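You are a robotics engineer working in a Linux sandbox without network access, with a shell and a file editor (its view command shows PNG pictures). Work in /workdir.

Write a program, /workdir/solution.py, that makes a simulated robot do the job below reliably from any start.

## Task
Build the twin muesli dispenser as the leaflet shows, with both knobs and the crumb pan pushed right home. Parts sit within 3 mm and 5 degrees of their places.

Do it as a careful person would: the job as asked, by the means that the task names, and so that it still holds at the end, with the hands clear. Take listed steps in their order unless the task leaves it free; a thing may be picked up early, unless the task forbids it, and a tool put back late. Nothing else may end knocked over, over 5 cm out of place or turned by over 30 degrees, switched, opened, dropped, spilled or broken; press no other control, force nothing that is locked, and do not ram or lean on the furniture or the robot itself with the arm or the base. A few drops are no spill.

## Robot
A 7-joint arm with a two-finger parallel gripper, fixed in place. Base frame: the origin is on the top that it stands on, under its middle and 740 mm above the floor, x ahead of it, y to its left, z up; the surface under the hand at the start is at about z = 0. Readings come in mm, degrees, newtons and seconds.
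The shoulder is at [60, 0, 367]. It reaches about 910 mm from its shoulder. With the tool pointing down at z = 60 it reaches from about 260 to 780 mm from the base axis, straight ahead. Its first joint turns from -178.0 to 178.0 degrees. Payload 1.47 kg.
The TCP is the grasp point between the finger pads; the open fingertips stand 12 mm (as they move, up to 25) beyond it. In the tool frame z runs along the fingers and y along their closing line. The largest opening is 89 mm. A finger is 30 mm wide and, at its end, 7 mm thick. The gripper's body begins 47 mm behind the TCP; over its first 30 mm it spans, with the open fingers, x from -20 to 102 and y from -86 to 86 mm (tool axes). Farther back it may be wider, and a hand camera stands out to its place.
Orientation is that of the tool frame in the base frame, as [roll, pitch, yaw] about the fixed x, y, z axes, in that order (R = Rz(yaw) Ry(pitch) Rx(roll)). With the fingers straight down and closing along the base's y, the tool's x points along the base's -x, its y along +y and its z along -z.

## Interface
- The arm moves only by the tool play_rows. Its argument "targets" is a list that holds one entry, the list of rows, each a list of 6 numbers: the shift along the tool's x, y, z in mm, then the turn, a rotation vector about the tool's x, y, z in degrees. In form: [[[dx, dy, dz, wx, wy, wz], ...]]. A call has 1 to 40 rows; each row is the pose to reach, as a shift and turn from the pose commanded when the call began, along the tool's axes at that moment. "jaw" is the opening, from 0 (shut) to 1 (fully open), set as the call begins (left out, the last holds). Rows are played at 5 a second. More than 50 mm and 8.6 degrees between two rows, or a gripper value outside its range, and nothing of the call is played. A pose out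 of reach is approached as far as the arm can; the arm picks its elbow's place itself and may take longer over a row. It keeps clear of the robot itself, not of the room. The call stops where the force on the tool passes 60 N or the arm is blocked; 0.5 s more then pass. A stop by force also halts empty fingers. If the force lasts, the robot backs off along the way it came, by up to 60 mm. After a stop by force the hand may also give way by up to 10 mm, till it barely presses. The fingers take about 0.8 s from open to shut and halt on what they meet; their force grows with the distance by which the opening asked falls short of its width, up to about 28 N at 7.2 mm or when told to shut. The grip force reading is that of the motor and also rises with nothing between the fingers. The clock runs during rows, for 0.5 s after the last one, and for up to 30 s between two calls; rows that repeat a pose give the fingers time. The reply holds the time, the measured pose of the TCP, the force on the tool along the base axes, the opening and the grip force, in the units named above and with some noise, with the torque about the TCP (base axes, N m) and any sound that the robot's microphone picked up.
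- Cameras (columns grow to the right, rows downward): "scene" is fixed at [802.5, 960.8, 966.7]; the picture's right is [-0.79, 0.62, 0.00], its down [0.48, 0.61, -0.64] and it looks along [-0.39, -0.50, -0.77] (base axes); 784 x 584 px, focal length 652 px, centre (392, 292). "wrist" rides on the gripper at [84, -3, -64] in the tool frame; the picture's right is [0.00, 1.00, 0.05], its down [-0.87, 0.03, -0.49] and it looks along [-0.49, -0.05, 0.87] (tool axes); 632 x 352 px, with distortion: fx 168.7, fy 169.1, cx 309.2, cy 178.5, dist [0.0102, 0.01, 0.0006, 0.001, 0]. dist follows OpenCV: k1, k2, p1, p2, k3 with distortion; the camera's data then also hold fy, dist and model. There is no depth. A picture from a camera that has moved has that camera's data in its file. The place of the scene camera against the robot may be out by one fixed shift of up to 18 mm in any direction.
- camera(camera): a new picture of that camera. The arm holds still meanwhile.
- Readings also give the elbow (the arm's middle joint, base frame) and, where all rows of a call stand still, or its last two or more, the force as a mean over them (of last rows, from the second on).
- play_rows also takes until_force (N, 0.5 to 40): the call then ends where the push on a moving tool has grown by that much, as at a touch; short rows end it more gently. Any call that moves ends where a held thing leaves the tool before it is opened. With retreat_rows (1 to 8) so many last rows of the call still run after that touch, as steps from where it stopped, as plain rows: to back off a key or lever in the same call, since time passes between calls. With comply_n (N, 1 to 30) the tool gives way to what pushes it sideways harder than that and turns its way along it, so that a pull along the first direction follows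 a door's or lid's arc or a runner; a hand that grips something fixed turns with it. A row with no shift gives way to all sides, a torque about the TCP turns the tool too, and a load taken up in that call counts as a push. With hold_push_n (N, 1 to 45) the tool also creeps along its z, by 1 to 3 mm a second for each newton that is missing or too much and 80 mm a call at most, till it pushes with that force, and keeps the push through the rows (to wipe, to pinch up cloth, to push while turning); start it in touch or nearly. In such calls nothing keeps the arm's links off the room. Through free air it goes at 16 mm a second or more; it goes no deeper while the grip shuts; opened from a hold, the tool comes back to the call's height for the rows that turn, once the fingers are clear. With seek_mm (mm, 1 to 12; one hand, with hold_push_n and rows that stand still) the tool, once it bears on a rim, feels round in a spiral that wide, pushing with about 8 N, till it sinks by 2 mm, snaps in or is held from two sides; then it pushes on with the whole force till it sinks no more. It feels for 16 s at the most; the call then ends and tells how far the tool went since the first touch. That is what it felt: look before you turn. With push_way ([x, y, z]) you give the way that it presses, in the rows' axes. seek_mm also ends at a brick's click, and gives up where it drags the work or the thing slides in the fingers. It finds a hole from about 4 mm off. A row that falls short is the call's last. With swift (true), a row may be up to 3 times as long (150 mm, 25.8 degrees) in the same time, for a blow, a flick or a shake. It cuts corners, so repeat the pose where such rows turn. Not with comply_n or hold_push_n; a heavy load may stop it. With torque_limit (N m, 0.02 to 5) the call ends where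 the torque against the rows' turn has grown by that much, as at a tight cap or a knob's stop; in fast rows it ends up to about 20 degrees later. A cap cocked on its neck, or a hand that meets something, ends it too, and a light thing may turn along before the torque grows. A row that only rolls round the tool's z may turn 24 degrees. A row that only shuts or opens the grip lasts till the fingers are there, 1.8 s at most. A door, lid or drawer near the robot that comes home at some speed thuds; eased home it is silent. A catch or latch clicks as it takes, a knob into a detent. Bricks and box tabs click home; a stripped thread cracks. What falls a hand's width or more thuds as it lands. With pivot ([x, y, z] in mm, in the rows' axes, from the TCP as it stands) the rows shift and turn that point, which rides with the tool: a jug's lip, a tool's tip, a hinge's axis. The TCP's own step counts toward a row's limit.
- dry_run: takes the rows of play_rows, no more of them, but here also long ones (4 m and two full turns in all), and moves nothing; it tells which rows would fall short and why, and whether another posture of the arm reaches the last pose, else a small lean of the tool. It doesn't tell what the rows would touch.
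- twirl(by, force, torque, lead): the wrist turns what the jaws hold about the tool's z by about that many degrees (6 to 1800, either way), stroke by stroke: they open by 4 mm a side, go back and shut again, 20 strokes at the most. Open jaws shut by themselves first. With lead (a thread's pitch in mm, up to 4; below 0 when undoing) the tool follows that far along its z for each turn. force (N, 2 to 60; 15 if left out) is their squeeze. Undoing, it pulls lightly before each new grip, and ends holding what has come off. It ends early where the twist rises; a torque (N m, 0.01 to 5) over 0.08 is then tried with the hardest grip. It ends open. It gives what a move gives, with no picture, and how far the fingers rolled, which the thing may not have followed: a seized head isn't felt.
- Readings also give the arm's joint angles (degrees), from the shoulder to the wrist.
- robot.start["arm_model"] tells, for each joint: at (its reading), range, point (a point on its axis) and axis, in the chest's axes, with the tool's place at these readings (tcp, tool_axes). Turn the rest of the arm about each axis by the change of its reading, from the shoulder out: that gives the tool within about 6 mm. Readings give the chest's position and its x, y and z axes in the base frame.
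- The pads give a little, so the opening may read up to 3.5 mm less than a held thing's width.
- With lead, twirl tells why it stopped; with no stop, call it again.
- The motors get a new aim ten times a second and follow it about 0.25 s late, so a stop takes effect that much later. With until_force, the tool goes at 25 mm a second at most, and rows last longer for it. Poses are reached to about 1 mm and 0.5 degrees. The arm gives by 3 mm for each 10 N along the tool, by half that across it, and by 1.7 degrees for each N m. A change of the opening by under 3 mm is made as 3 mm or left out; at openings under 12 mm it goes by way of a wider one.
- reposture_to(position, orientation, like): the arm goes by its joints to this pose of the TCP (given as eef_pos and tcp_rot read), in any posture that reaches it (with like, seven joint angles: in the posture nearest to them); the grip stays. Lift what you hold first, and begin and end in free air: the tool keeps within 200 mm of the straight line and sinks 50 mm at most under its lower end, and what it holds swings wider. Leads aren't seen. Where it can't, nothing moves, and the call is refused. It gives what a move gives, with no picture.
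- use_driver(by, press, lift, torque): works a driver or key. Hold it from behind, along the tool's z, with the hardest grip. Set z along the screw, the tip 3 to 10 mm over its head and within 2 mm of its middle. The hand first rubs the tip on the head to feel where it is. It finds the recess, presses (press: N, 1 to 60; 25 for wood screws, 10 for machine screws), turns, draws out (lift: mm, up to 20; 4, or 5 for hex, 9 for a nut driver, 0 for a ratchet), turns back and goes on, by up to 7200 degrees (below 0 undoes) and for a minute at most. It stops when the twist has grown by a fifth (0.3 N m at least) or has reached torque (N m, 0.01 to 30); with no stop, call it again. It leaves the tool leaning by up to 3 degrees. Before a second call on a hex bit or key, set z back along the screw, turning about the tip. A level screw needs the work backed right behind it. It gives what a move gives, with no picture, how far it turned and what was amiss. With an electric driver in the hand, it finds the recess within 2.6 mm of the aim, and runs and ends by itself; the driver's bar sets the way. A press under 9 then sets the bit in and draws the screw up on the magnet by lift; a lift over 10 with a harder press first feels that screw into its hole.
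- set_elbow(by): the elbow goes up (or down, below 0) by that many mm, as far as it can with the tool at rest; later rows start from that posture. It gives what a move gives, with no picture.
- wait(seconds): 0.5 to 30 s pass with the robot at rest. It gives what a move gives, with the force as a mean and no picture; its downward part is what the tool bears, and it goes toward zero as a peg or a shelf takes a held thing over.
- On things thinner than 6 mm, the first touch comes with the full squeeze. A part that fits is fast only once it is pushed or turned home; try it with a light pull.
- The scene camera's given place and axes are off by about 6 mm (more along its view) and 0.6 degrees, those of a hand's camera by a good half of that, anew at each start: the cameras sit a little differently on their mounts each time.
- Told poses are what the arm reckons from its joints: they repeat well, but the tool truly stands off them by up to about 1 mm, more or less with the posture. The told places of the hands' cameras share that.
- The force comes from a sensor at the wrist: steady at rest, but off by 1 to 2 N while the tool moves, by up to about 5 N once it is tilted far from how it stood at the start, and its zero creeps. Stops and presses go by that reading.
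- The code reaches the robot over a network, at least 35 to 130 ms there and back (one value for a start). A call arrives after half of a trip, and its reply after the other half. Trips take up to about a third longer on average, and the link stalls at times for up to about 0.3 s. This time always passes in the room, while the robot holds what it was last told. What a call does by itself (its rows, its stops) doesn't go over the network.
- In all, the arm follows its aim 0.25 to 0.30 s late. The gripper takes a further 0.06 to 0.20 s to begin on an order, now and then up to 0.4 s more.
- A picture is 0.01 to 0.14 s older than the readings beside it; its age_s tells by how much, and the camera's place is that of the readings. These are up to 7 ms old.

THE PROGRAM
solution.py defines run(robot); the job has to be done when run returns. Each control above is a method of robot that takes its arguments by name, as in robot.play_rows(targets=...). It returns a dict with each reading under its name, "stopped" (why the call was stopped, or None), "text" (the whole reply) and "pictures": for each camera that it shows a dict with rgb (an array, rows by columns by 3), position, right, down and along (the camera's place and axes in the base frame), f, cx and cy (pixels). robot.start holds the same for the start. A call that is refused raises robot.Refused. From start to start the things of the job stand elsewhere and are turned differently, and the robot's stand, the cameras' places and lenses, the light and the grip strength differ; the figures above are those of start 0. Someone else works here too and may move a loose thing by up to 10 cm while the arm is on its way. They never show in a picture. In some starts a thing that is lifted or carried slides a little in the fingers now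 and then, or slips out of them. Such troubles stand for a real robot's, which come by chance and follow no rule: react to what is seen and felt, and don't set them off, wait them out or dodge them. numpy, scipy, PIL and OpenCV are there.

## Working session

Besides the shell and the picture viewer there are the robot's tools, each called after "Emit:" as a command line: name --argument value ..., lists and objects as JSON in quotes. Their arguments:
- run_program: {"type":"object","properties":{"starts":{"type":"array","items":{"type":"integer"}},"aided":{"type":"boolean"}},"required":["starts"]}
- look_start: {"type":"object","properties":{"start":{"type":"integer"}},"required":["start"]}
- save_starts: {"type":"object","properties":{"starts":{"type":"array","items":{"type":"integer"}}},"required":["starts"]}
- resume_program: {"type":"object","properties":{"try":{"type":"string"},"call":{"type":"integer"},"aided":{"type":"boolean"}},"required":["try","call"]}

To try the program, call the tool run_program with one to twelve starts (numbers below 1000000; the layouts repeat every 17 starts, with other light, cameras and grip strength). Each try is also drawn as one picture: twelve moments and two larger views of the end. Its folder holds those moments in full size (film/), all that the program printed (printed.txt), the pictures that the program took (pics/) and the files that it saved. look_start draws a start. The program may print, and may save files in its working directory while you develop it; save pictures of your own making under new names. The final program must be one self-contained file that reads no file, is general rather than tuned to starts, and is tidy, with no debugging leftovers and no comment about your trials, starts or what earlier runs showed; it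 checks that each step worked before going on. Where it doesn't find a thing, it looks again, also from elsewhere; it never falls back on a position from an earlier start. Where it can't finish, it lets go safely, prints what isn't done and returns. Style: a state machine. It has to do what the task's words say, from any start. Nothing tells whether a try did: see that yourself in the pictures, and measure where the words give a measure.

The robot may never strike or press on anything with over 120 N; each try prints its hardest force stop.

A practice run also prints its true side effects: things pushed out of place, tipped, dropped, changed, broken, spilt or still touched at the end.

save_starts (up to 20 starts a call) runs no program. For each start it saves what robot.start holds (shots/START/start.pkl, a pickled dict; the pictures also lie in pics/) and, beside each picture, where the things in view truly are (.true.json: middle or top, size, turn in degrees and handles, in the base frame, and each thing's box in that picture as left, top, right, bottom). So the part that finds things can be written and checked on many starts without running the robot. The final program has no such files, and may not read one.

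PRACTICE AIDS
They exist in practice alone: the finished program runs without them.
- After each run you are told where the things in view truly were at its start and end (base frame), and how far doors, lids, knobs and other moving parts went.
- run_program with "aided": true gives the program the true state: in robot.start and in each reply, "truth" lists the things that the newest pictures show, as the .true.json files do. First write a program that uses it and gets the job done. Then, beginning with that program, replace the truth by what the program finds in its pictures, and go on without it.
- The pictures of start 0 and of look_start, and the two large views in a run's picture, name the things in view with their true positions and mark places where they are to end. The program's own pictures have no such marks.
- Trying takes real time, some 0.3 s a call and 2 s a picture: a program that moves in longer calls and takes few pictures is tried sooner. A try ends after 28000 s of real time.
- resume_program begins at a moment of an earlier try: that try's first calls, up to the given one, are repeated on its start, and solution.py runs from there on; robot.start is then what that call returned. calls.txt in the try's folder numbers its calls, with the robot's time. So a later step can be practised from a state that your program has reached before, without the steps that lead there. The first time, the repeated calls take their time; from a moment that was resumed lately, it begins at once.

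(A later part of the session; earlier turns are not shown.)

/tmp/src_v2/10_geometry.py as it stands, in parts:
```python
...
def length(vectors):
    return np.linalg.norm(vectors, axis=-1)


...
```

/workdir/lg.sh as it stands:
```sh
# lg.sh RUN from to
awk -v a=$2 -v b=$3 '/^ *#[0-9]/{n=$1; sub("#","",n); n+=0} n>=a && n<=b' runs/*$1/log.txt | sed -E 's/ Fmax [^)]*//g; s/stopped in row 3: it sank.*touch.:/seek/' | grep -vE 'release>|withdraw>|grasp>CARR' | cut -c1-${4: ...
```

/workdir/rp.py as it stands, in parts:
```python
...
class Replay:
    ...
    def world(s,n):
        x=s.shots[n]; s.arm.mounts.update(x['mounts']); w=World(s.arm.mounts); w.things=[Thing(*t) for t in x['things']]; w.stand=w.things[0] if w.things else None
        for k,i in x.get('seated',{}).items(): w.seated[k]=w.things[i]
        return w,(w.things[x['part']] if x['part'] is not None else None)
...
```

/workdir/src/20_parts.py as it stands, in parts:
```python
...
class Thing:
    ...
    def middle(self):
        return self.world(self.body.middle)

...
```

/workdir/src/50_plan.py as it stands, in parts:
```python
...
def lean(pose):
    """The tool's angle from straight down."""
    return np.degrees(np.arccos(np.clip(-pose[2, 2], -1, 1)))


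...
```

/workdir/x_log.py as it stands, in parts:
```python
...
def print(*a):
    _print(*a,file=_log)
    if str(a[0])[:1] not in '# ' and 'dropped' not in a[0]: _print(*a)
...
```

```bash
cd /workdir; f(){ sh lg.sh $1 0 2000 170 | grep -iE "hopp|slide|search|^[A-Z]"; }; f 056_start161; echo; f 056_start582; echo; f 056_start565; echo; f 056_start531
```

```text
#78 search>CHOO knob:2mm|50 muesli tag:1mm|50 granola tag:0mm|38 hopper:8mm|28 missing []  cpu169
#167 choose>APPR == park hopper cost 11 w59 lean 30,30  cpu38
#171 approach>None stand:999mm|0 rest:999mm|60 rest:999mm|47 missing ['hopper'] hopp[-0.6,-0.1,0.5|25] cpu7
APPROACH: the hopper is gone
#203 search>CHOO wheel:0mm|47 wheel:1mm|40 knob:2mm|41 muesli tag:1mm|47 granola tag:0mm|50 hopper:2mm|41 missing []  cpu202
#203 choose>APPR == park hopper cost 14 w59 lean 34,34  cpu19
#217 approach>SLID  hopp[0.6,-0.5,0.4|43] hopp[0.1,0.1,0.1|37] hopp[0.2,0.1,-0.1|34] cpu45
#222 slide>None gap 58.4 F[ 0.1 -0.2 -0.4] creep(-2.4)
SLIDE: the arm fell short
CARRY: the stand or the part has shifted
#781 choose>APPR == right hopper cost 2 w3 lean 0,0 
#794 approach>GRAS  hopp[-0.4,0.2,-0.7|51] hopp[-1.3,0.5,0.6|50] hopp[0,0.1,0|50]
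#829 choose>APPR == park hopper cost 15 w59 lean 31,31  cpu19
#845 approach>SLID  hopp[0.1,0.4,0|45] hopp[0,-0.1,0|38] hopp[0,-0.1,0.1|37] cpu42
#849 slide>None gap 58.9 F[-0.6  0.4  0.5] creep(-1.2)
SLIDE: the arm fell short
#851 choose>APPR == park hopper cost 6 w59 lean 18,18  cpu17
#865 approach>SLID  hopp[0.1,0.3,0.1|42] hopp[-0.1,-0.1,-0.1|32] hopp[0,0,-0.2|27] cpu35
#872 slide>None gap 59.5 F[1.5 3.6 6. ] creep(-4.2)
SLIDE: the arm fell short
#874 choose>APPR == park hopper cost 15 w59 lean 32,32  cpu23
#878 approach>None stand:999mm|0 rest:999mm|64 rest:999mm|53 missing [] hopp[-0.2,-0.3,-0.1|10] cpu12
APPROACH: the hopper is not where it was
#878 choose>APPR == park hopper cost 0 w59 lean 0,0  cpu115
#889 approach>SLID  hopp[0,-0.4,0|44] hopp[0.1,-0.2,-0.1|43] hopp[0,-0.1,0|46] cpu48
#895 slide>WITH gap 60.0 F[-3.   2.   7.9] creep(-3.3)
#900 check>RECO  hopp[1.1,0.2,-0.8|11] cpu19
#901 choose>APPR == park hopper cost 0 w59 lean 0,0  cpu128
#912 approach>SLID  hopp[0,0,0|45] hopp[0.3,0,0.1|45] hopp[0,0,0|44] cpu47
#918 slide>WITH gap 59.5 F[1.  2.2 6.4] creep(-3.9)
#923 check>RECO  hopp[-0.6,1.2,0.9|5] cpu21
#924 choose>APPR == park hopper cost 0 w59 lean 0,0  cpu128
#935 approach>SLID  hopp[0.2,-0.1,0.1|46] hopp[0.3,0,0.2|45] hopp[0,-0.1,0|45] cpu51
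#941 slide>WITH gap 59.5 F[2.  1.5 5.6] creep(-3.7)
WITHDRAW: stopped in row 1: the held thing left the tool; the commanded pose is now the measured one
#943 choose>APPR == left hopper cost 59 w3 lean 45,45 
#949 approach>None rest:999mm|63 rest:999mm|53 missing ['hopper'] hopp[-1,0.3,-0.4|5] cpu14
APPROACH: the hopper is not where it was
#991 search>CHOO wheel:1mm|48 hopper:1mm|44 muesli tag:1mm|45 hopper:1mm|41 missing []  cpu194
#991 choose>APPR == park hopper cost 2 w59 lean 15,15  cpu124
#1002 approach>SLID  hopp[0.1,0.2,0|44] hopp[0.1,-0.1,0|46] hopp[0.2,0.2,0|43] cpu37
#1007 slide>WITH gap 60.0 F[-4.5 -1.8  6.6] creep(-2.8)
#1012 check>RECO  hopp[-1.9,0.3,2.1|7] cpu20
#1013 choose>APPR == park hopper cost 13 w59 lean 30,30  cpu124
#1026 approach>SLID  hopp[-0.2,0.2,0.1|41] hopp[0,0.1,0.1|39] hopp[0.1,-0.3,0|34] cpu45
#1030 slide>WITH gap 59.5 F[-1.9 -1.4  6.7] creep(-1.5)
#1035 check>RECO  hopp[1,0.7,0.7|4] cpu18
#1036 choose>APPR == park hopper cost 2 w59 lean 15,15  cpu114
#1050 approach>SLID  hopp[0.2,-0.2,0.1|49] hopp[0.3,-0.4,0.2|47] hopp[0.1,-0.2,0|42] cpu38
#1055 slide>WITH gap 58.9 F[0.5 4.1 6.9] creep(-1.8)
#1060 check>RECO  hopp[0.2,0.4,-0.2|7] cpu21
#1061 choose>APPR == park hopper cost 2 w59 lean 15,15  cpu137
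#1075 approach>SLID  hopp[0.1,0,0|53] hopp[0.3,-0.3,0|48] hopp[0,0,0|44] cpu29
#1079 slide>WITH gap 59.2 F[1.2 4.1 6.8] creep(-2.6)
#1084 check>RECO  hopp[-0.1,0.7,1|7] cpu18
#1085 choose>APPR == left hopper cost 79 w3 lean 45,45 
#1101 approach>GRAS  hopp[-0.1,0.2,0|53] hopp[0,-0.3,0.1|41] hopp[-0.2,0.1,0|41] cpu27
The dispenser is built.
END left lid[0.1,-0.7,2.5;0,0] right lid[-1.6,-0.1,2.5;0,0] mem 943

#63 search>CHOO muesli tag:1mm|40 granola tag:1mm|49 hopper:367mm|27 missing []  cpu156
#684 choose>APPR == right hopper cost 1 w3 lean 0,0 
#698 approach>GRAS  hopp[-0.2,0.9,-0.3|48] hopp[-0.1,0.2,-0.2|52] hopp[0,0.1,0|49] cpu13
CHOOSE: there is no way to take the hopper
#758 search>CHOO wheel:2mm|44 wheel:2mm|44 hopper:1mm|42 hopper:368mm|32 missing []  cpu330
CHOOSE: there is no way to take the hopper
#791 search>CHOO wheel:2mm|44 wheel:2mm|44 hopper:1mm|42 hopper:4mm|28 missing []  cpu346
#791 choose>APPR == left hopper cost 59 w3 lean 60,30 
#805 approach>GRAS  hopp[-0.5,0.2,-0.3|28] hopp[0.1,0.1,0.1|25] hopp[0,-0.4,0.1|23] cpu88
The dispenser is built.
END mem 886

#64 search>CHOO muesli tag:1mm|42 granola tag:2mm|43 hopper:6mm|27 missing []  cpu161
CARRY: the stand or the part has shifted
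CARRY: the stand or the part has shifted
#762 choose>APPR == left hopper cost 59 w3 lean 60,30 
#777 approach>GRAS  hopp[0.2,0.6,-0.2|33] hopp[0.3,0.8,-0.2|26] hopp[0.3,0,-0.1|29] cpu12
GRASP: the stand or the part has shifted
#811 choose>APPR == right hopper cost 1 w3 lean 0,0 
#824 approach>GRAS  hopp[0.1,0.9,-0.1|58] hopp[-0.1,0.6,0|58] hopp[0,-0.1,-0.1|52]
The dispenser is built.
END left wheel[-1.1,2.4,0.6;0,0] mem 758

#74 search>CHOO hopper:2mm|47 hopper:1mm|39 muesli tag:1mm|37 granola tag:1mm|46 missing []  cpu146
#691 choose>APPR == left hopper cost 57 w3 lean 58,30 
#706 approach>GRAS  hopp[-0.2,0,0.4|49] hopp[0,0.5,-0.2|44] hopp[0,0.2,-0.2|44] cpu15
#739 choose>APPR == right hopper cost 1 w3 lean 0,0 
#749 approach>GRAS  hopp[0.1,0.8,-0.4|55] hopp[0.1,0.3,-0.2|52] hopp[0,0.1,0|52]
GRASP: stopped in row 6: the held thing left the tool; the commanded pose is now the measured one
#821 search>CHOO wheel:2mm|45 hopper:2mm|49 missing []  cpu22
The dispenser is built.
END left lid[1.2,-1.9,1.7;1,0] mem 880
```

```bash
cd /workdir; export OMP_NUM_THREADS=1 OPENBLAS_NUM_THREADS=1; cat > t_trk.py <<'EOF'
from rp import *
R=Replay(sys.argv[1]); last=None
for n,x in R.shots.items():
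    if x['part'] is None or x['things'][x['part']][0]!='hopper': continue
    w,p=R.world(n); T=[t for t in x['truth'] or [] if t['name']=='hopper']
    if not T: continue
    t=min(T,key=lambda t:length(p.middle-t['centre'])); k=(x['state'][:4],t['centre'],t['yaw'],t['tilt'])
    if k!=last and x['state'] not in('carry',): print(n,*k,'believed',p.middle.round(),'up',p.pose[2,:3].round(2),'axis',round(np.degrees(np.arctan2(p.pose[1,2],p.pose[0,2]))),'lean',round(lean(x['pose'])),t['foot_top_z'])
    last=k
EOF
python3 t_trk.py 056_start161 | sed 's/\.0\b//g'; python3 t_trk.py 056_start582 | sed 's/\.0\b//g'
```

```text
170 appr [618, 484, 40] -142 74 believed [614. 488.  34.] up [0. 1. 0.] axis 128 lean 30 [-21, 100]
785 appr [144, -306, 65] -44 0 believed [ 146. -304.   65.] up [0. 0. 1.] axis 0 lean 0 [-8, 139]
826 with [480, 149, 243] -127 0 believed [481. 149. 243.] up [-0.   -0.01  1.  ] axis 143 lean 0 [170, 316]
828 chec [480, 149, 243] -127 0 believed [481. 149. 243.] up [-0.   -0.01  1.  ] axis 143 lean 0 [170, 316]
834 appr [617, 485, 39] -141 75 believed [618. 484.  40.] up [-0.    0.96  0.29] axis 128 lean 31 [-20, 99]
854 appr [617, 486, 39] -140 76 believed [618. 484.  40.] up [-0.    0.96  0.27] axis 128 lean 18 [-19, 97]
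877 appr [598, 469, 34] -129 90 believed [618. 485.  41.] up [0.   0.96 0.27] axis 128 lean 32 [-8, 76]
897 with [595, 466, 34] -126 90 believed [627. 440.  34.] up [0. 1. 0.] axis -174 lean 0 [-8, 76]
899 chec [595, 466, 34] -126 90 believed [627. 440.  34.] up [0. 1. 0.] axis -174 lean 0 [-8, 76]
904 appr [595, 466, 34] -126 90 believed [595. 466.  34.] up [0. 1. 0.] axis 144 lean 0 [-8, 76]
920 with [595, 466, 34] -126 90 believed [625. 466.  34.] up [0. 1. 0.] axis -156 lean 1 [-8, 76]
922 chec [595, 466, 34] -126 90 believed [625. 466.  34.] up [0. 1. 0.] axis -156 lean 0 [-8, 76]
927 appr [595, 466, 34] -126 90 believed [595. 466.  34.] up [0. 1. 0.] axis 144 lean 0 [-8, 76]
948 appr [610, 456, 34] -115 90 believed [625. 466.  34.] up [0. 1. 0.] axis -156 lean 45 [-8, 76]
1009 with [611, 456, 34] -115 90 believed [669. 486.  34.] up [0. 1. 0.] axis -160 lean 15 [-8, 76]
1011 chec [611, 456, 34] -115 90 believed [669. 486.  34.] up [0. 1. 0.] axis -160 lean 15 [-8, 76]
1016 appr [611, 456, 34] -115 90 believed [611. 456.  34.] up [0. 1. 0.] axis 154 lean 30 [-8, 76]
1032 with [665, 481, 34] -98 90 believed [701. 546.  34.] up [0. 1. 0.] axis -161 lean 30 [-8, 76]
1034 chec [665, 481, 34] -98 90 believed [701. 546.  34.] up [0. 1. 0.] axis -161 lean 30 [-8, 76]
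1039 appr [665, 481, 34] -98 90 believed [665. 481.  34.] up [0. 1. 0.] axis 172 lean 15 [-8, 76]
1057 with [653, 477, 34] -89 90 believed [635. 451.  34.] up [0. 1. 0.] axis -173 lean 15 [-8, 76]
1059 chec [653, 477, 34] -89 90 believed [635. 451.  34.] up [0. 1. 0.] axis -173 lean 15 [-8, 76]
1064 appr [653, 477, 34] -89 90 believed [653. 477.  34.] up [0. 1. 0.] axis -179 lean 15 [-8, 76]
1081 with [646, 476, 34] -84 90 believed [623. 447.  34.] up [0. 1. 0.] axis -164 lean 15 [-8, 76]
1083 chec [646, 476, 34] -84 90 believed [623. 447.  34.] up [0. 1. 0.] axis -164 lean 15 [-8, 76]
1090 appr [646, 476, 34] -84 90 believed [646. 476.  34.] up [0. 1. 0.] axis -174 lean 45 [-8, 76]
1105 gras [645, 476, 334] -85 90 believed [645. 476. 334.] up [-0.  1. -0.] axis -174 lean 45 [292, 376]
1133 with [401, 43, 243] -126 0 believed [401.  43. 243.] up [-0. -0.  1.] axis -126 lean 45 [170, 316]
1135 chec [401, 43, 243] -126 0 believed [401.  43. 243.] up [-0. -0.  1.] axis -126 lean 45 [170, 316]
688 appr [184, 693, 64] 178 0 believed [185. 693.  63.] up [0. 0. 1.] axis 0 lean 0 [-7, 134]
727 with [266, 448, 235] 83 0 believed [266. 448. 234.] up [ 0. -0.  1.] axis -7 lean 0 [165, 306]
729 chec [266, 448, 235] 83 0 believed [266. 448. 234.] up [ 0. -0.  1.] axis -7 lean 0 [165, 306]
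735 sear [266, 448, 235] 83 0 believed [266. 447. 234.] up [0. 0. 1.] axis 0 lean 0 [165, 306]
796 appr [390, 19, 36] -95 83 believed [392.  18.  33.] up [0. 1. 0.] axis -4 lean 60 [-12, 84]
809 gras [392, 18, 319] -94 84 believed [393.  18. 316.] up [ 0.    1.   -0.01] axis -4 lean 60 [271, 367]
838 with [251, 320, 235] 83 0 believed [251. 320. 233.] up [-0.  0.  1.] axis -118 lean 24 [165, 306]
840 chec [251, 320, 235] 83 0 believed [251. 320. 233.] up [-0.  0.  1.] axis -118 lean 30 [165, 306]
```

```bash
cd /workdir && ls && wc -l src/*.py && cat src/37_world.py
```

```text
a.txt
b.txt
base.py
both.sh
build.py
crop.py
dev.py
ed.py
ends.sh
f_more.py
f_parts.py
f_stand.py
judge.py
lg.sh
m14.pkl
mont.py
pics
rp.py
runs
shapefit.py
shots
solution.py
solution_v1.py.txt
solution_v2.py.txt
src
start0
t.py
t2.py
t3.py
t_chk.py
t_creep.py
t_drops.py
t_drops2.py
t_end.py
t_far.py
t_find.py
t_hb.py
t_held.py
t_held2.py
t_held3.py
t_held4.py
t_hist.py
t_hop.py
t_inhand.py
t_knob.py
t_limb.py
t_mc.py
t_mem.py
t_moves.py
t_pan.py
t_pitch.py
t_plan.py
t_refind.py
t_rev.py
t_seat.py
t_sl.py
t_sl2.py
t_slide.py
t_stand.py
t_stat.py
t_sup.py
t_sv.py
t_sw.py
t_sw2.py
t_trk.py
t_whl.py
t_wood.py
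tr.py
truemounts.pkl
un.py
v
x_aid.py
x_drop.py
x_log.py
x_resume.py
x_sg.py
x_stop.py
x_survey.py
x_t.py
    22 src/00_head.py
   185 src/10_geometry.py
   204 src/20_parts.py
   136 src/25_robot.py
   210 src/30_vision.py
   173 src/35_find.py
   387 src/37_world.py
   106 src/40_arm.py
   479 src/50_plan.py
   569 src/60_job.py
  2471 total
class World:
    """What is known about the table and everything on it."""

    # In the order in which they are sought: the plainest first.
    STOCK = {"chute": 2, "wheel": 2, "lid": 2, "leaflet": 1, "pan": 1, "rest": 2, "holder": 2,
             "hopper": 2, "knob": 2, "muesli tag": 1, "granola tag": 1}
    SMALL = "tag", "knob"
    ALIKE = {"rest", "holder"}  # easily taken for each other, so they are sought together
    SURE, LIKELY, FAINT = 0.5, 0.36, 0.27  # levels of `match`

    def __init__(self, mounts):
        self.mounts, self.stand, self.things = mounts, None, []
        self.seated = {}  # the fitted parts, by the labels of their steps
        self.dropped = set()  # the kinds of which a part has fallen, so that it may lie any way
        self.past = []  # the first pictures of the table, less the things that were on it
        self.footprints = []  # points that are known to be on the table
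        self.scene_known = False  # whether the scene camera's mount has been fitted

    @property
    def table(self):
        return self.stand.pose[2, 3] if self.stand else 0.0

    @property
    def built(self):
        return [self.stand, *self.seated.values()]

    def named(self, *names):
        return [thing for thing in self.things if thing.name in names]

    def others(self, thing):
        return [other for other in self.things if other is not thing]

    def loose(self, name):
        return [thing for thing in self.named(name) if thing not in self.seated.values()]

    def seat(self, step):
        """Where a step's part belongs, going by the part that takes it."""
        for host in STEPS:
            if host.label == step.into and host.label in self.seated:
                return self.seated[host.label].frame(inverse(host.seat) @ step.seat)
        return self.stand.frame(step.seat)

    def goals(self, step):
        """The poses in which the hand may leave a step's part."""
        return [self.seat(step) @ shift(y=-step.short) @ twin for twin in SHAPES[step.part].twins]

    def legs(self, step):
        """The legs of a step in the base frame; without a step, those for setting a part aside."""
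        return np.array(step.legs if step else [(0, 0, 25)]) @ self.stand.pose[:3, :3].T * self.stand.size

    def table_spots(self, outline):
        """Places where a thing with this outline would be well on the table."""
        spots = grid(self.stand.pose, 600, 300, 20)
        sides = ConvexHull(np.vstack(self.footprints)[:, :2]).equations
        reach = 0.8 * (outline @ sides[:, :2].T).max(0)
        return spots[(spots[:, :2] @ sides[:, :2].T + sides[:, 2] + reach).max(1) < 0]

    def missing(self):
        return [name for name, count in self.STOCK.items() if len(self.named(name)) < count]

    def lose(self, part):
        self.things.remove(part)
        self.dropped.add(part.name)

    def fallen(self, thing):
        """Whether a thing may have dropped or toppled, and so lie on or against others."""
        return thing.name in self.dropped or (thing.name == "hopper" and thing.pose[2, 2] < 0.5)

    def find_stand(self, views, near):
        turns, spots = [turn(z=angle) for angle in range(0, 360, 3)], grid(shift(*near), 250, 250, 7)
        stands = [guess for size in (0.94, 0.98, 1.02, 1.06)
                  for guess in guesses(Thing("stand", SAME, size), turns, spots, views, [], 2)]
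        for stand in stands:
            refit(stand, views, [], (8, 8, 6, 0, 0, 3, 0.03), (5, 4, 3, 2, 1.5))
        stands = [stand for stand in stands if match(stand, views, []) > self.LIKELY]
        if stands:
            self.stand = max(stands, key=lambda stand: match(stand, views, []))
            self.things = [self.stand]
        return bool(stands)

    def calibrate_wrist(self, views):
        """Fits the stand and the wrist camera's mount to views taken with the hand wide open."""
        fingers, pairs, scores = Shape(finger_solids(round(WIDEST)), 4), [], 0
        offsets = np.vstack([grid(shift(z=z), 8, 8, 1) for z in range(-16, 17)])
        for view in views:
            hand = Thing("fingers", view.robot_parts[0].pose, body=fingers.body)
            hand.shape = fingers
            pairs.append((hand, view))
            scores += rough_match(hand, hand.pose[None], -offsets @ view.told[:3, :3].T, view)
        mount = self.mounts["wrist"] @ shift(*offsets[scores.argmax()])
        stand, pose, size = self.stand, self.stand.pose, self.stand.size

        def apply(values):
            self.mounts["wrist"] = mount @ nudge(values)
            stand.pose, stand.size = pose @ nudge(values[6:]), size + values[12]

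        apply(np.zeros(13))
        refit(stand, views, [], (8, 8, 8, 0, 0, 2, 0.03), (6, 5, 4, 3))
        pose, size = stand.pose, stand.size
        fit_edges(pairs + [(stand, view) for view in views], self.things, apply,
                  (2, 2, 3, 0.4, 0.4, 0.4, 5, 5, 5, 0, 0, 2, 0.03), (3, 3, 2.5, 2, 2, 1.5, 1.2))

    def calibrate_scene(self, views):
        """Fits the scene camera's mount to the things that the wrist camera has placed."""
        def score(mount):
            self.mounts["scene"] = mount
            return sum(rough_match(thing, thing.pose[None], np.zeros((1, 3)), views[-1]).sum()
                       for thing in self.things)

        start = max((shift(*spot) for spot in grid(SAME, 42, 42, 6)), key=score)

        def apply(values):
            self.mounts["scene"] = start @ nudge(values)

        fit_edges(list(itertools.product(self.things, views)), self.things, apply,
                  (15, 15, 20, 0.8, 0.8, 0.8), (6, 5, 4, 3, 2, 2, 1.5))
        self.scene_known = True

    def areas(self, name, spots):
        """These spots of the table, and the higher ones among them at which such a thing may lie."""
        tops, spots = [], spots[PEDESTAL.body.distance(spots + (0, 0, 85)) > -10]
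        for host in self.things if name in self.dropped else self.named("rest") * name.endswith(self.SMALL):
            for middle, half_x, half_y in host.shape.ledges:
                under = (np.abs(host.local(spots) - middle)[:, :2] < (half_x, half_y)).all(1)
                if under.any():
                    tops.append(grid(host.frame(shift(*middle)), half_x + 6, half_y + 7, 3))
                    spots = spots[~under | (middle[2] > 20)]
        if name in self.dropped:
            gaps = np.min([thing.body.distance(thing.local(spots)) for thing in self.things], 0)
            tops.append(spots[gaps < SHAPES[name].body.radius] + (0, 0, 9))
        return [area for area in (spots, *tops) if len(area)]

    def sightings(self, model, rest, spots, views, others, count):
        """Things like the model, lying in one way, where the views suggest them."""
        turns = resting_turns(model, rest, 440 / (model.body.radius + 10))
        tries = [guess for area in self.areas(model.name, spots)
                 for guess in guesses(model, turns, area, views, others, count)]
        if len(model.shape.twins) == 1:
            tries += [model.at(guess.pose @ HALF_TURN) for guess in tries[:4]]
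        if model.name == "hopper" and rest is model.shape.rests[0]:
            tries += [model.at(holder.frame(shift(z=9))) for holder in self.named("holder")
                      if holder.pose[2, 2] > 0 and length(spots - holder.middle).min() < 20]
        shown = [(guess, best_views(guess, views, others, 6)) for guess in tries]
        found = [self.settled(guess, best, others) for guess, best in shown if len(best) > min(2, len(views) / 4)]
        return [way for thing in found for way in (self.supported(thing, others) if self.fallen(thing) else [thing])]

    def supported(self, thing, others):
        """What may be true of a level sighting: itself, the same leaning on something, or nothing."""
        bed = self.bedded(thing, others)
        if bed.askew:
            return [self.settled(guess, thing.views, others) for guess in (bed.at(thing.pose), bed)]
        return [thing] if thing.foot < bed.foot + 2.5 else []

    def bedded(self, thing, others):
        """The thing as it would come to lie on the table and on whatever else is under it."""
        points, middle = thing.world(thinned(thing.shape.skin, 400)), thing.world(thing.shape.core.mean(0))
        levels = np.arange(max(self.table, thing.foot - 30), thing.foot + 32)
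        columns, ground = points[:, None] * (1, 1, 0) + np.outer(levels - 1.7, (0, 0, 1)), levels[0]
        for other in others:
            if length(other.middle - middle) < other.body.radius + thing.body.radius + 30:
                inside = other.body.distance(other.local(columns)) < -1.2
                ground = np.maximum(ground, np.where(inside, levels, levels[0]).max(1))
        arms = np.column_stack([np.ones(len(points)), (points - middle)[:, :2]])
        rise, x, y = linprog((1, 0, 0), -arms, points[:, 2] - ground, bounds=[(None, None), *[(-0.7, 0.7)] * 2]).x
        bed = thing.at(shift(*middle + (0, 0, rise)) @ turn(*np.degrees([y, -x])) @ shift(*-middle) @ thing.pose)
        bed.askew = np.hypot(x, y) > 0.03
        return bed

    def settled(self, thing, views, others):
        """The thing, fitted to the views and scored by them."""
        refit(thing, views, others, (5, 5, 4, 6, 6, 5) if thing.askew else (5, 5, 0.5, 0, 0, 5), (3.5, 2.5, 2, 1.5))
        thing.views, thing.score = views, match(thing, views, others)
        if thing.name == "pan":  # only the handle tells its front from its back
            thing.score += 0.3 * (handle_match(thing, views, others) - 0.3)
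        strayed = thing.name.endswith(self.SMALL) and thing.foot < self.table + 3
        if thing.askew or (strayed and thing.name not in self.dropped):
            thing.score *= 0.87  # so many poses offer many chance likenesses
        if thing.name in self.dropped:  # what showed at that place before the fall is something else
            thing.score -= max(0, match(thing, best_views(thing, self.past, others, 4), others) - self.FAINT)
            if thing.name.endswith("tag"):
                thing.score *= 0.6 + 0.4 * ramp(lettering(thing, views, others), -0.12, 0.08)
        return thing

    def quarter_turns(self, tag, others):
        """Sightings like this one, but with each other edge of the tag as its foot."""
        middle = shift(*tag.body.middle)
        return [self.settled(tag.at(tag.frame(middle @ turn(y=angle) @ inverse(middle))), tag.views, others)
                for angle in (90, 180, 270)]

    def distinct(self, found, others):
        """Those of the sightings that can all be true, the best first."""
        chosen = []
        for thing in sorted(found, key=lambda thing: -thing.score):
            if not any(self.clash(thing, other) for other in [*others, *chosen]):
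                chosen.append(thing)
        return chosen

    def sift(self, found, others, count):
        """The best of the sightings, after trying each a little to every side."""
        best = self.distinct(found, others)[:count + 2]
        nearby = [self.settled(thing.at(shift(*turn(z=angle)[:3, 0] * 4) @ thing.pose), thing.views, others)
                  for thing in best for angle in range(0, 360, 72)]
        return self.distinct(best + nearby, others)[:count]

    def find(self, name, views, spots, others, count):
        """Up to so many things of one kind that the views show at these spots."""
        model, found = Thing(name, SAME, self.stand.size), []
        views = [view.without(others) for view in views]
        for rest in model.shape.rests:
            found = self.sift(found + self.sightings(model, rest, spots, views, others, 4 + 3 * count), others, count)
            if sum(thing.score > self.SURE for thing in found) == count and name not in self.dropped:
                break
        if found and name in self.dropped and name.endswith("tag"):
            found = self.sift(found + self.quarter_turns(found[0], others), others, count)
        for thing in found:
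            thing.views = [view.source for view in thing.views]
        return [thing for thing in found if thing.score > self.FAINT]

    def find_missing(self, views):
        """Adds the missing things that the views show, and returns them."""
        known, spots = len(self.things), grid(self.stand.pose @ shift(y=30), 650, 320, 5)
        for name in self.missing():
            usable = [view for view in views if view.camera == "wrist" or self.scene_known]
            if name == "leaflet":
                self.calibrate_scene([view for view in views if view.camera == "scene"])
                self.find_leaflet(views)
            else:
                found = []
                for kind in self.missing():
                    if kind == name or {kind, name} == self.ALIKE:
                        found += self.find(kind, usable, spots, self.things, self.STOCK[kind] - len(self.named(kind)))
                self.things += self.distinct(found, [])
        return self.things[known:]

    def find_seated(self, part, step, views):
        """Adds a missing part if the views show it at or near its seat.  Tells whether they do."""
        views = [view.without(self.things) for view in views]
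        self.follow_seated(part, step, views)
        if match(part, views, self.things) > self.LIKELY:
            self.things.append(part)
        return part in self.things

    def confirm(self, thing, views):
        """Keeps a doubtful thing only if closer views show it, and as they show it."""
        self.things.remove(thing)
        found = self.find(thing.name, views + thing.views, self.near(thing, 24, 3), self.things, 1)
        self.things += [thing for thing in found if thing.score > self.LIKELY]

    def near(self, thing, reach, step):
        """Spots of the table around a thing."""
        return grid(shift(*thing.middle[:2], self.table), reach, reach, step)

    def clash(self, thing, other):
        """Whether two things cannot both be where they seem to be."""
        if (thing.shape.hue == "wood") != (other.shape.hue == "wood"):
            return False
        if self.fallen(thing) and thing.name != other.name:
            return other.body.distance(other.local(thing.world(thing.shape.core))).min() < -3.5
        return (length(thing.middle - other.middle) < 20
                or max(overlap(thing, other), overlap(other, thing)) > 5)

    def find_leaflet(self, views):
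        turns = [turn(z=heading(self.stand.pose) + angle) for angle in np.arange(-6, 7, 1.5)]
        spots = grid(self.stand.pose @ shift(y=250), 600, 200, 7)
        boards = [guess for size in (0.92, 0.95, 0.98, 1.01, 1.04, 1.07)
                  for guess in guesses(Thing("leaflet", SAME, size), turns, spots, views, [], 1)]
        for board in boards:
            refit(board, views, self.things, (8, 8, 0, 0, 0, 2, 0.03), (5, 4, 3, 2, 1.5))
            board.score = match(board, views, self.things)
        boards.sort(key=lambda board: -board.score)
        self.things += [board for board in boards[:1] if board.score > self.LIKELY]

    def follow(self, thing, views):
        """Finds a loose thing anew at about its place.  Tells how well it shows."""
        others = self.others(thing)
        thing.views = views + best_views(thing, thing.views, others, 3)
        refit(thing, thing.views, others, (3, 3, *[2 * thing.askew] * 3, 3), (4, 3, 2, 1.5))
        thing.score = match(thing, views, others, by_colour=False)
        return thing.score

    def relocate(self, thing, views):
        """Moves a thing to a place nearby if the views show it much better there."""
        here = match(thing, views, self.others(thing), by_colour=False)
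        for moved in self.find(thing.name, views, self.near(thing, 112, 4), self.others(thing), 1):
            if moved.score > max(here + 0.1, self.LIKELY) and (here < self.LIKELY or self.clash(moved, thing)):
                thing.pose, thing.views, thing.score = nearest_twin(moved, thing.pose), moved.views, moved.score

    def follow_others(self, part, views):
        """Finds the other loose things that have been moved.  Tells whether there are any."""
        moved = False
        for thing in self.things:
            if thing is not part and thing not in self.built and thing.name != "leaflet":
                points, others, pose = thing.world(thing.shape.core), self.others(thing), thing.pose
                showing = [view for view in views if view.sees(points, others).mean() * view.detail(thing.middle) > 0.35]
                thing.score = max((match(thing, [view], others, by_colour=False) for view in showing), default=1)
                if thing.score < self.FAINT:
                    self.relocate(thing, views)
                    moved |= thing.pose is not pose
        return moved

    def follow_held(self, part, taken, gap, views):
        """Finds out how far the part has slid or swung from the pose `taken`.  Tells how well it shows."""
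        def pinched(guess):
            skin = carry(inverse(tool), guess.world(part.shape.skin))
            return (np.abs(np.abs(skin - (0, 0, fingertip(gap) - 20)) - (0, gap / 2, 0)) < (15, 5, 20)).all(1).any()

        def fitted(pose, play):
            guess = part.at(pose)
            refit(guess, views, others, (play, 0.05, 2 + play, 0.1, 1.5 + play, spin), (4, 3, 2, 1.5), pads)
            change = min(8, *(sum(mismatch(guess, known)) for known in (part.pose, taken)))
            rise = np.clip((guess.middle - part.at(taken).middle)[2] - 1, 0, 4) * (mismatch(guess, taken)[1] < 15)
            doubt = 0.008 * change + 0.02 * rise + 0.01 * play
            guess.score = pinched(guess) * match(guess, views, others, by_colour=False) - doubt
            guess.raw = guess.score + doubt, play  # DEV
            return guess

        def moved(side, slide, swing):
            return pads @ shift(side, 0, slide) @ turn(y=swing) @ inverse(pads) @ taken

        tool, others, spin = views[0].robot_parts[0].pose, self.others(part), 3 if part.name == "lid" else 0.1
        pads = tool @ shift(z=15) @ turn(y=np.degrees(np.arctan2(-tool[2, 0], -tool[2, 2])))
        found, good = [fitted(part.pose, 0.1)], self.LIKELY if part.shape.clear else self.SURE
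        for enough, play, moves in ((1, 0.1, ([0], range(0, 31, 5), (0, -7, 7))),
                                    (good, 3, ((-9, -4, 4, 9), (0, 6, 12), (-6, 6)))):
            if all(guess.score < enough for guess in found):
                found += [fitted(moved(*move), play) for move in itertools.product(*moves)]
        if all(guess.score < self.LIKELY for guess in found):
            views = [view.without(others) for view in views]
            turns = np.array([moved(0, 0, swing) for swing in range(-120, 121, 3)])
            spots = grid(shift(z=20) @ turn(x=90), 60, 60, 3) @ pads[:3, :3].T
            scores = sum(rough_match(part, turns, spots, view) for view in views)
            likeliest = filter(pinched, itertools.islice(peaks(part, turns, spots, scores, 10, 10), 300))
            found += [fitted(guess.pose, 4) for guess in itertools.islice(likeliest, 30)]
        self.found = found  # DEV
        best = max(found, key=lambda guess: guess.score)
        self.seen = best.pose  # DEV
        if best.score > max(0.22, match(part, views, others, by_colour=False)) and max(mismatch(best, part.pose)) > 1.3:
            part.pose = nearest_twin(best, part.pose)
        return best.score

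    def follow_stand(self, views):
        """Finds the stand anew, with all that is fitted to it: it slides easily.

        A held part may block the wrist camera, so only the scene camera can tell that it is elsewhere.
        """
        def fitted(guess):
            riders = [thing.at(guess.pose @ inverse(self.stand.pose) @ thing.pose) for thing in self.built[1:]]
            refit(guess, views, loose + riders, (3, 3, 0, 0, 0, 1.5), (7, 5, 3, 2, 1.5))
            guess.score = max(match(guess, shown, loose + riders) for shown in (views, scenes))
            return guess

        loose = [thing for thing in self.things if thing not in self.built]
        scenes = [view for view in views if view.camera == "scene"]
        stand = fitted(self.stand.at(self.stand.pose))
        if scenes and stand.score < self.SURE:
            turns = [turn(z=heading(stand.pose) + angle) for angle in range(-40, 41, 2)]
            for guess in map(fitted, guesses(stand, turns, self.near(stand, 112, 4), scenes, [], 4)):
                if guess.score > max(stand.score, self.LIKELY) + 0.1:
                    stand = guess
        if stand.score > self.LIKELY:
            slide = stand.pose @ inverse(self.stand.pose)
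            for thing in self.built:
                thing.pose = slide @ thing.pose
        return stand.score

    def sway(self, tag, step, view):
        """By how many degrees a tag leans in its slot, going by a picture of it edge-on."""
        def score(angle):
            poses = [self.seat(step) @ shift(y=side) @ turn(x=angle) for side in np.arange(-2, 2.1, 0.4)]
            return max(match(tag.at(pose), [view], self.others(tag), by_colour=False) for pose in poses)

        angles = np.arange(-8, 9)
        return np.average(angles, weights=np.exp(60 * np.array([score(angle) for angle in angles])))

    def follow_seated(self, part, step, views):
        """Finds how a part sits at or near its seat.  Tells how well it shows."""
        seat, way, others, found = self.seat(step), unit(self.legs(step)[-1]), self.others(part), []
        pivot = shift(*part.at(seat).middle - seat[:3, 3]) @ seat
        poses = [shift(*way * out) @ pivot @ turn(y=tilt) @ inverse(pivot) @ seat
                 for out, tilt in ((0, 0), (5, 0), (11, 0), (20, 0), (6, -15), (6, 15))]
        for guess in map(part.at, [part.pose, *poses]):
            refit(guess, views, others, (2, 2, 2, 2, 2, 2), (4, 3, 2, 1.5))
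            doubt = 0.004 * min(sum(misfit(guess, pose)) for pose in (seat, part.pose))
            found.append((match(guess, views, others, by_colour=False) - doubt, guess))
        score, best = max(found, key=lambda entry: entry[0])
        part.pose, part.views = best.pose, views
        return score
```

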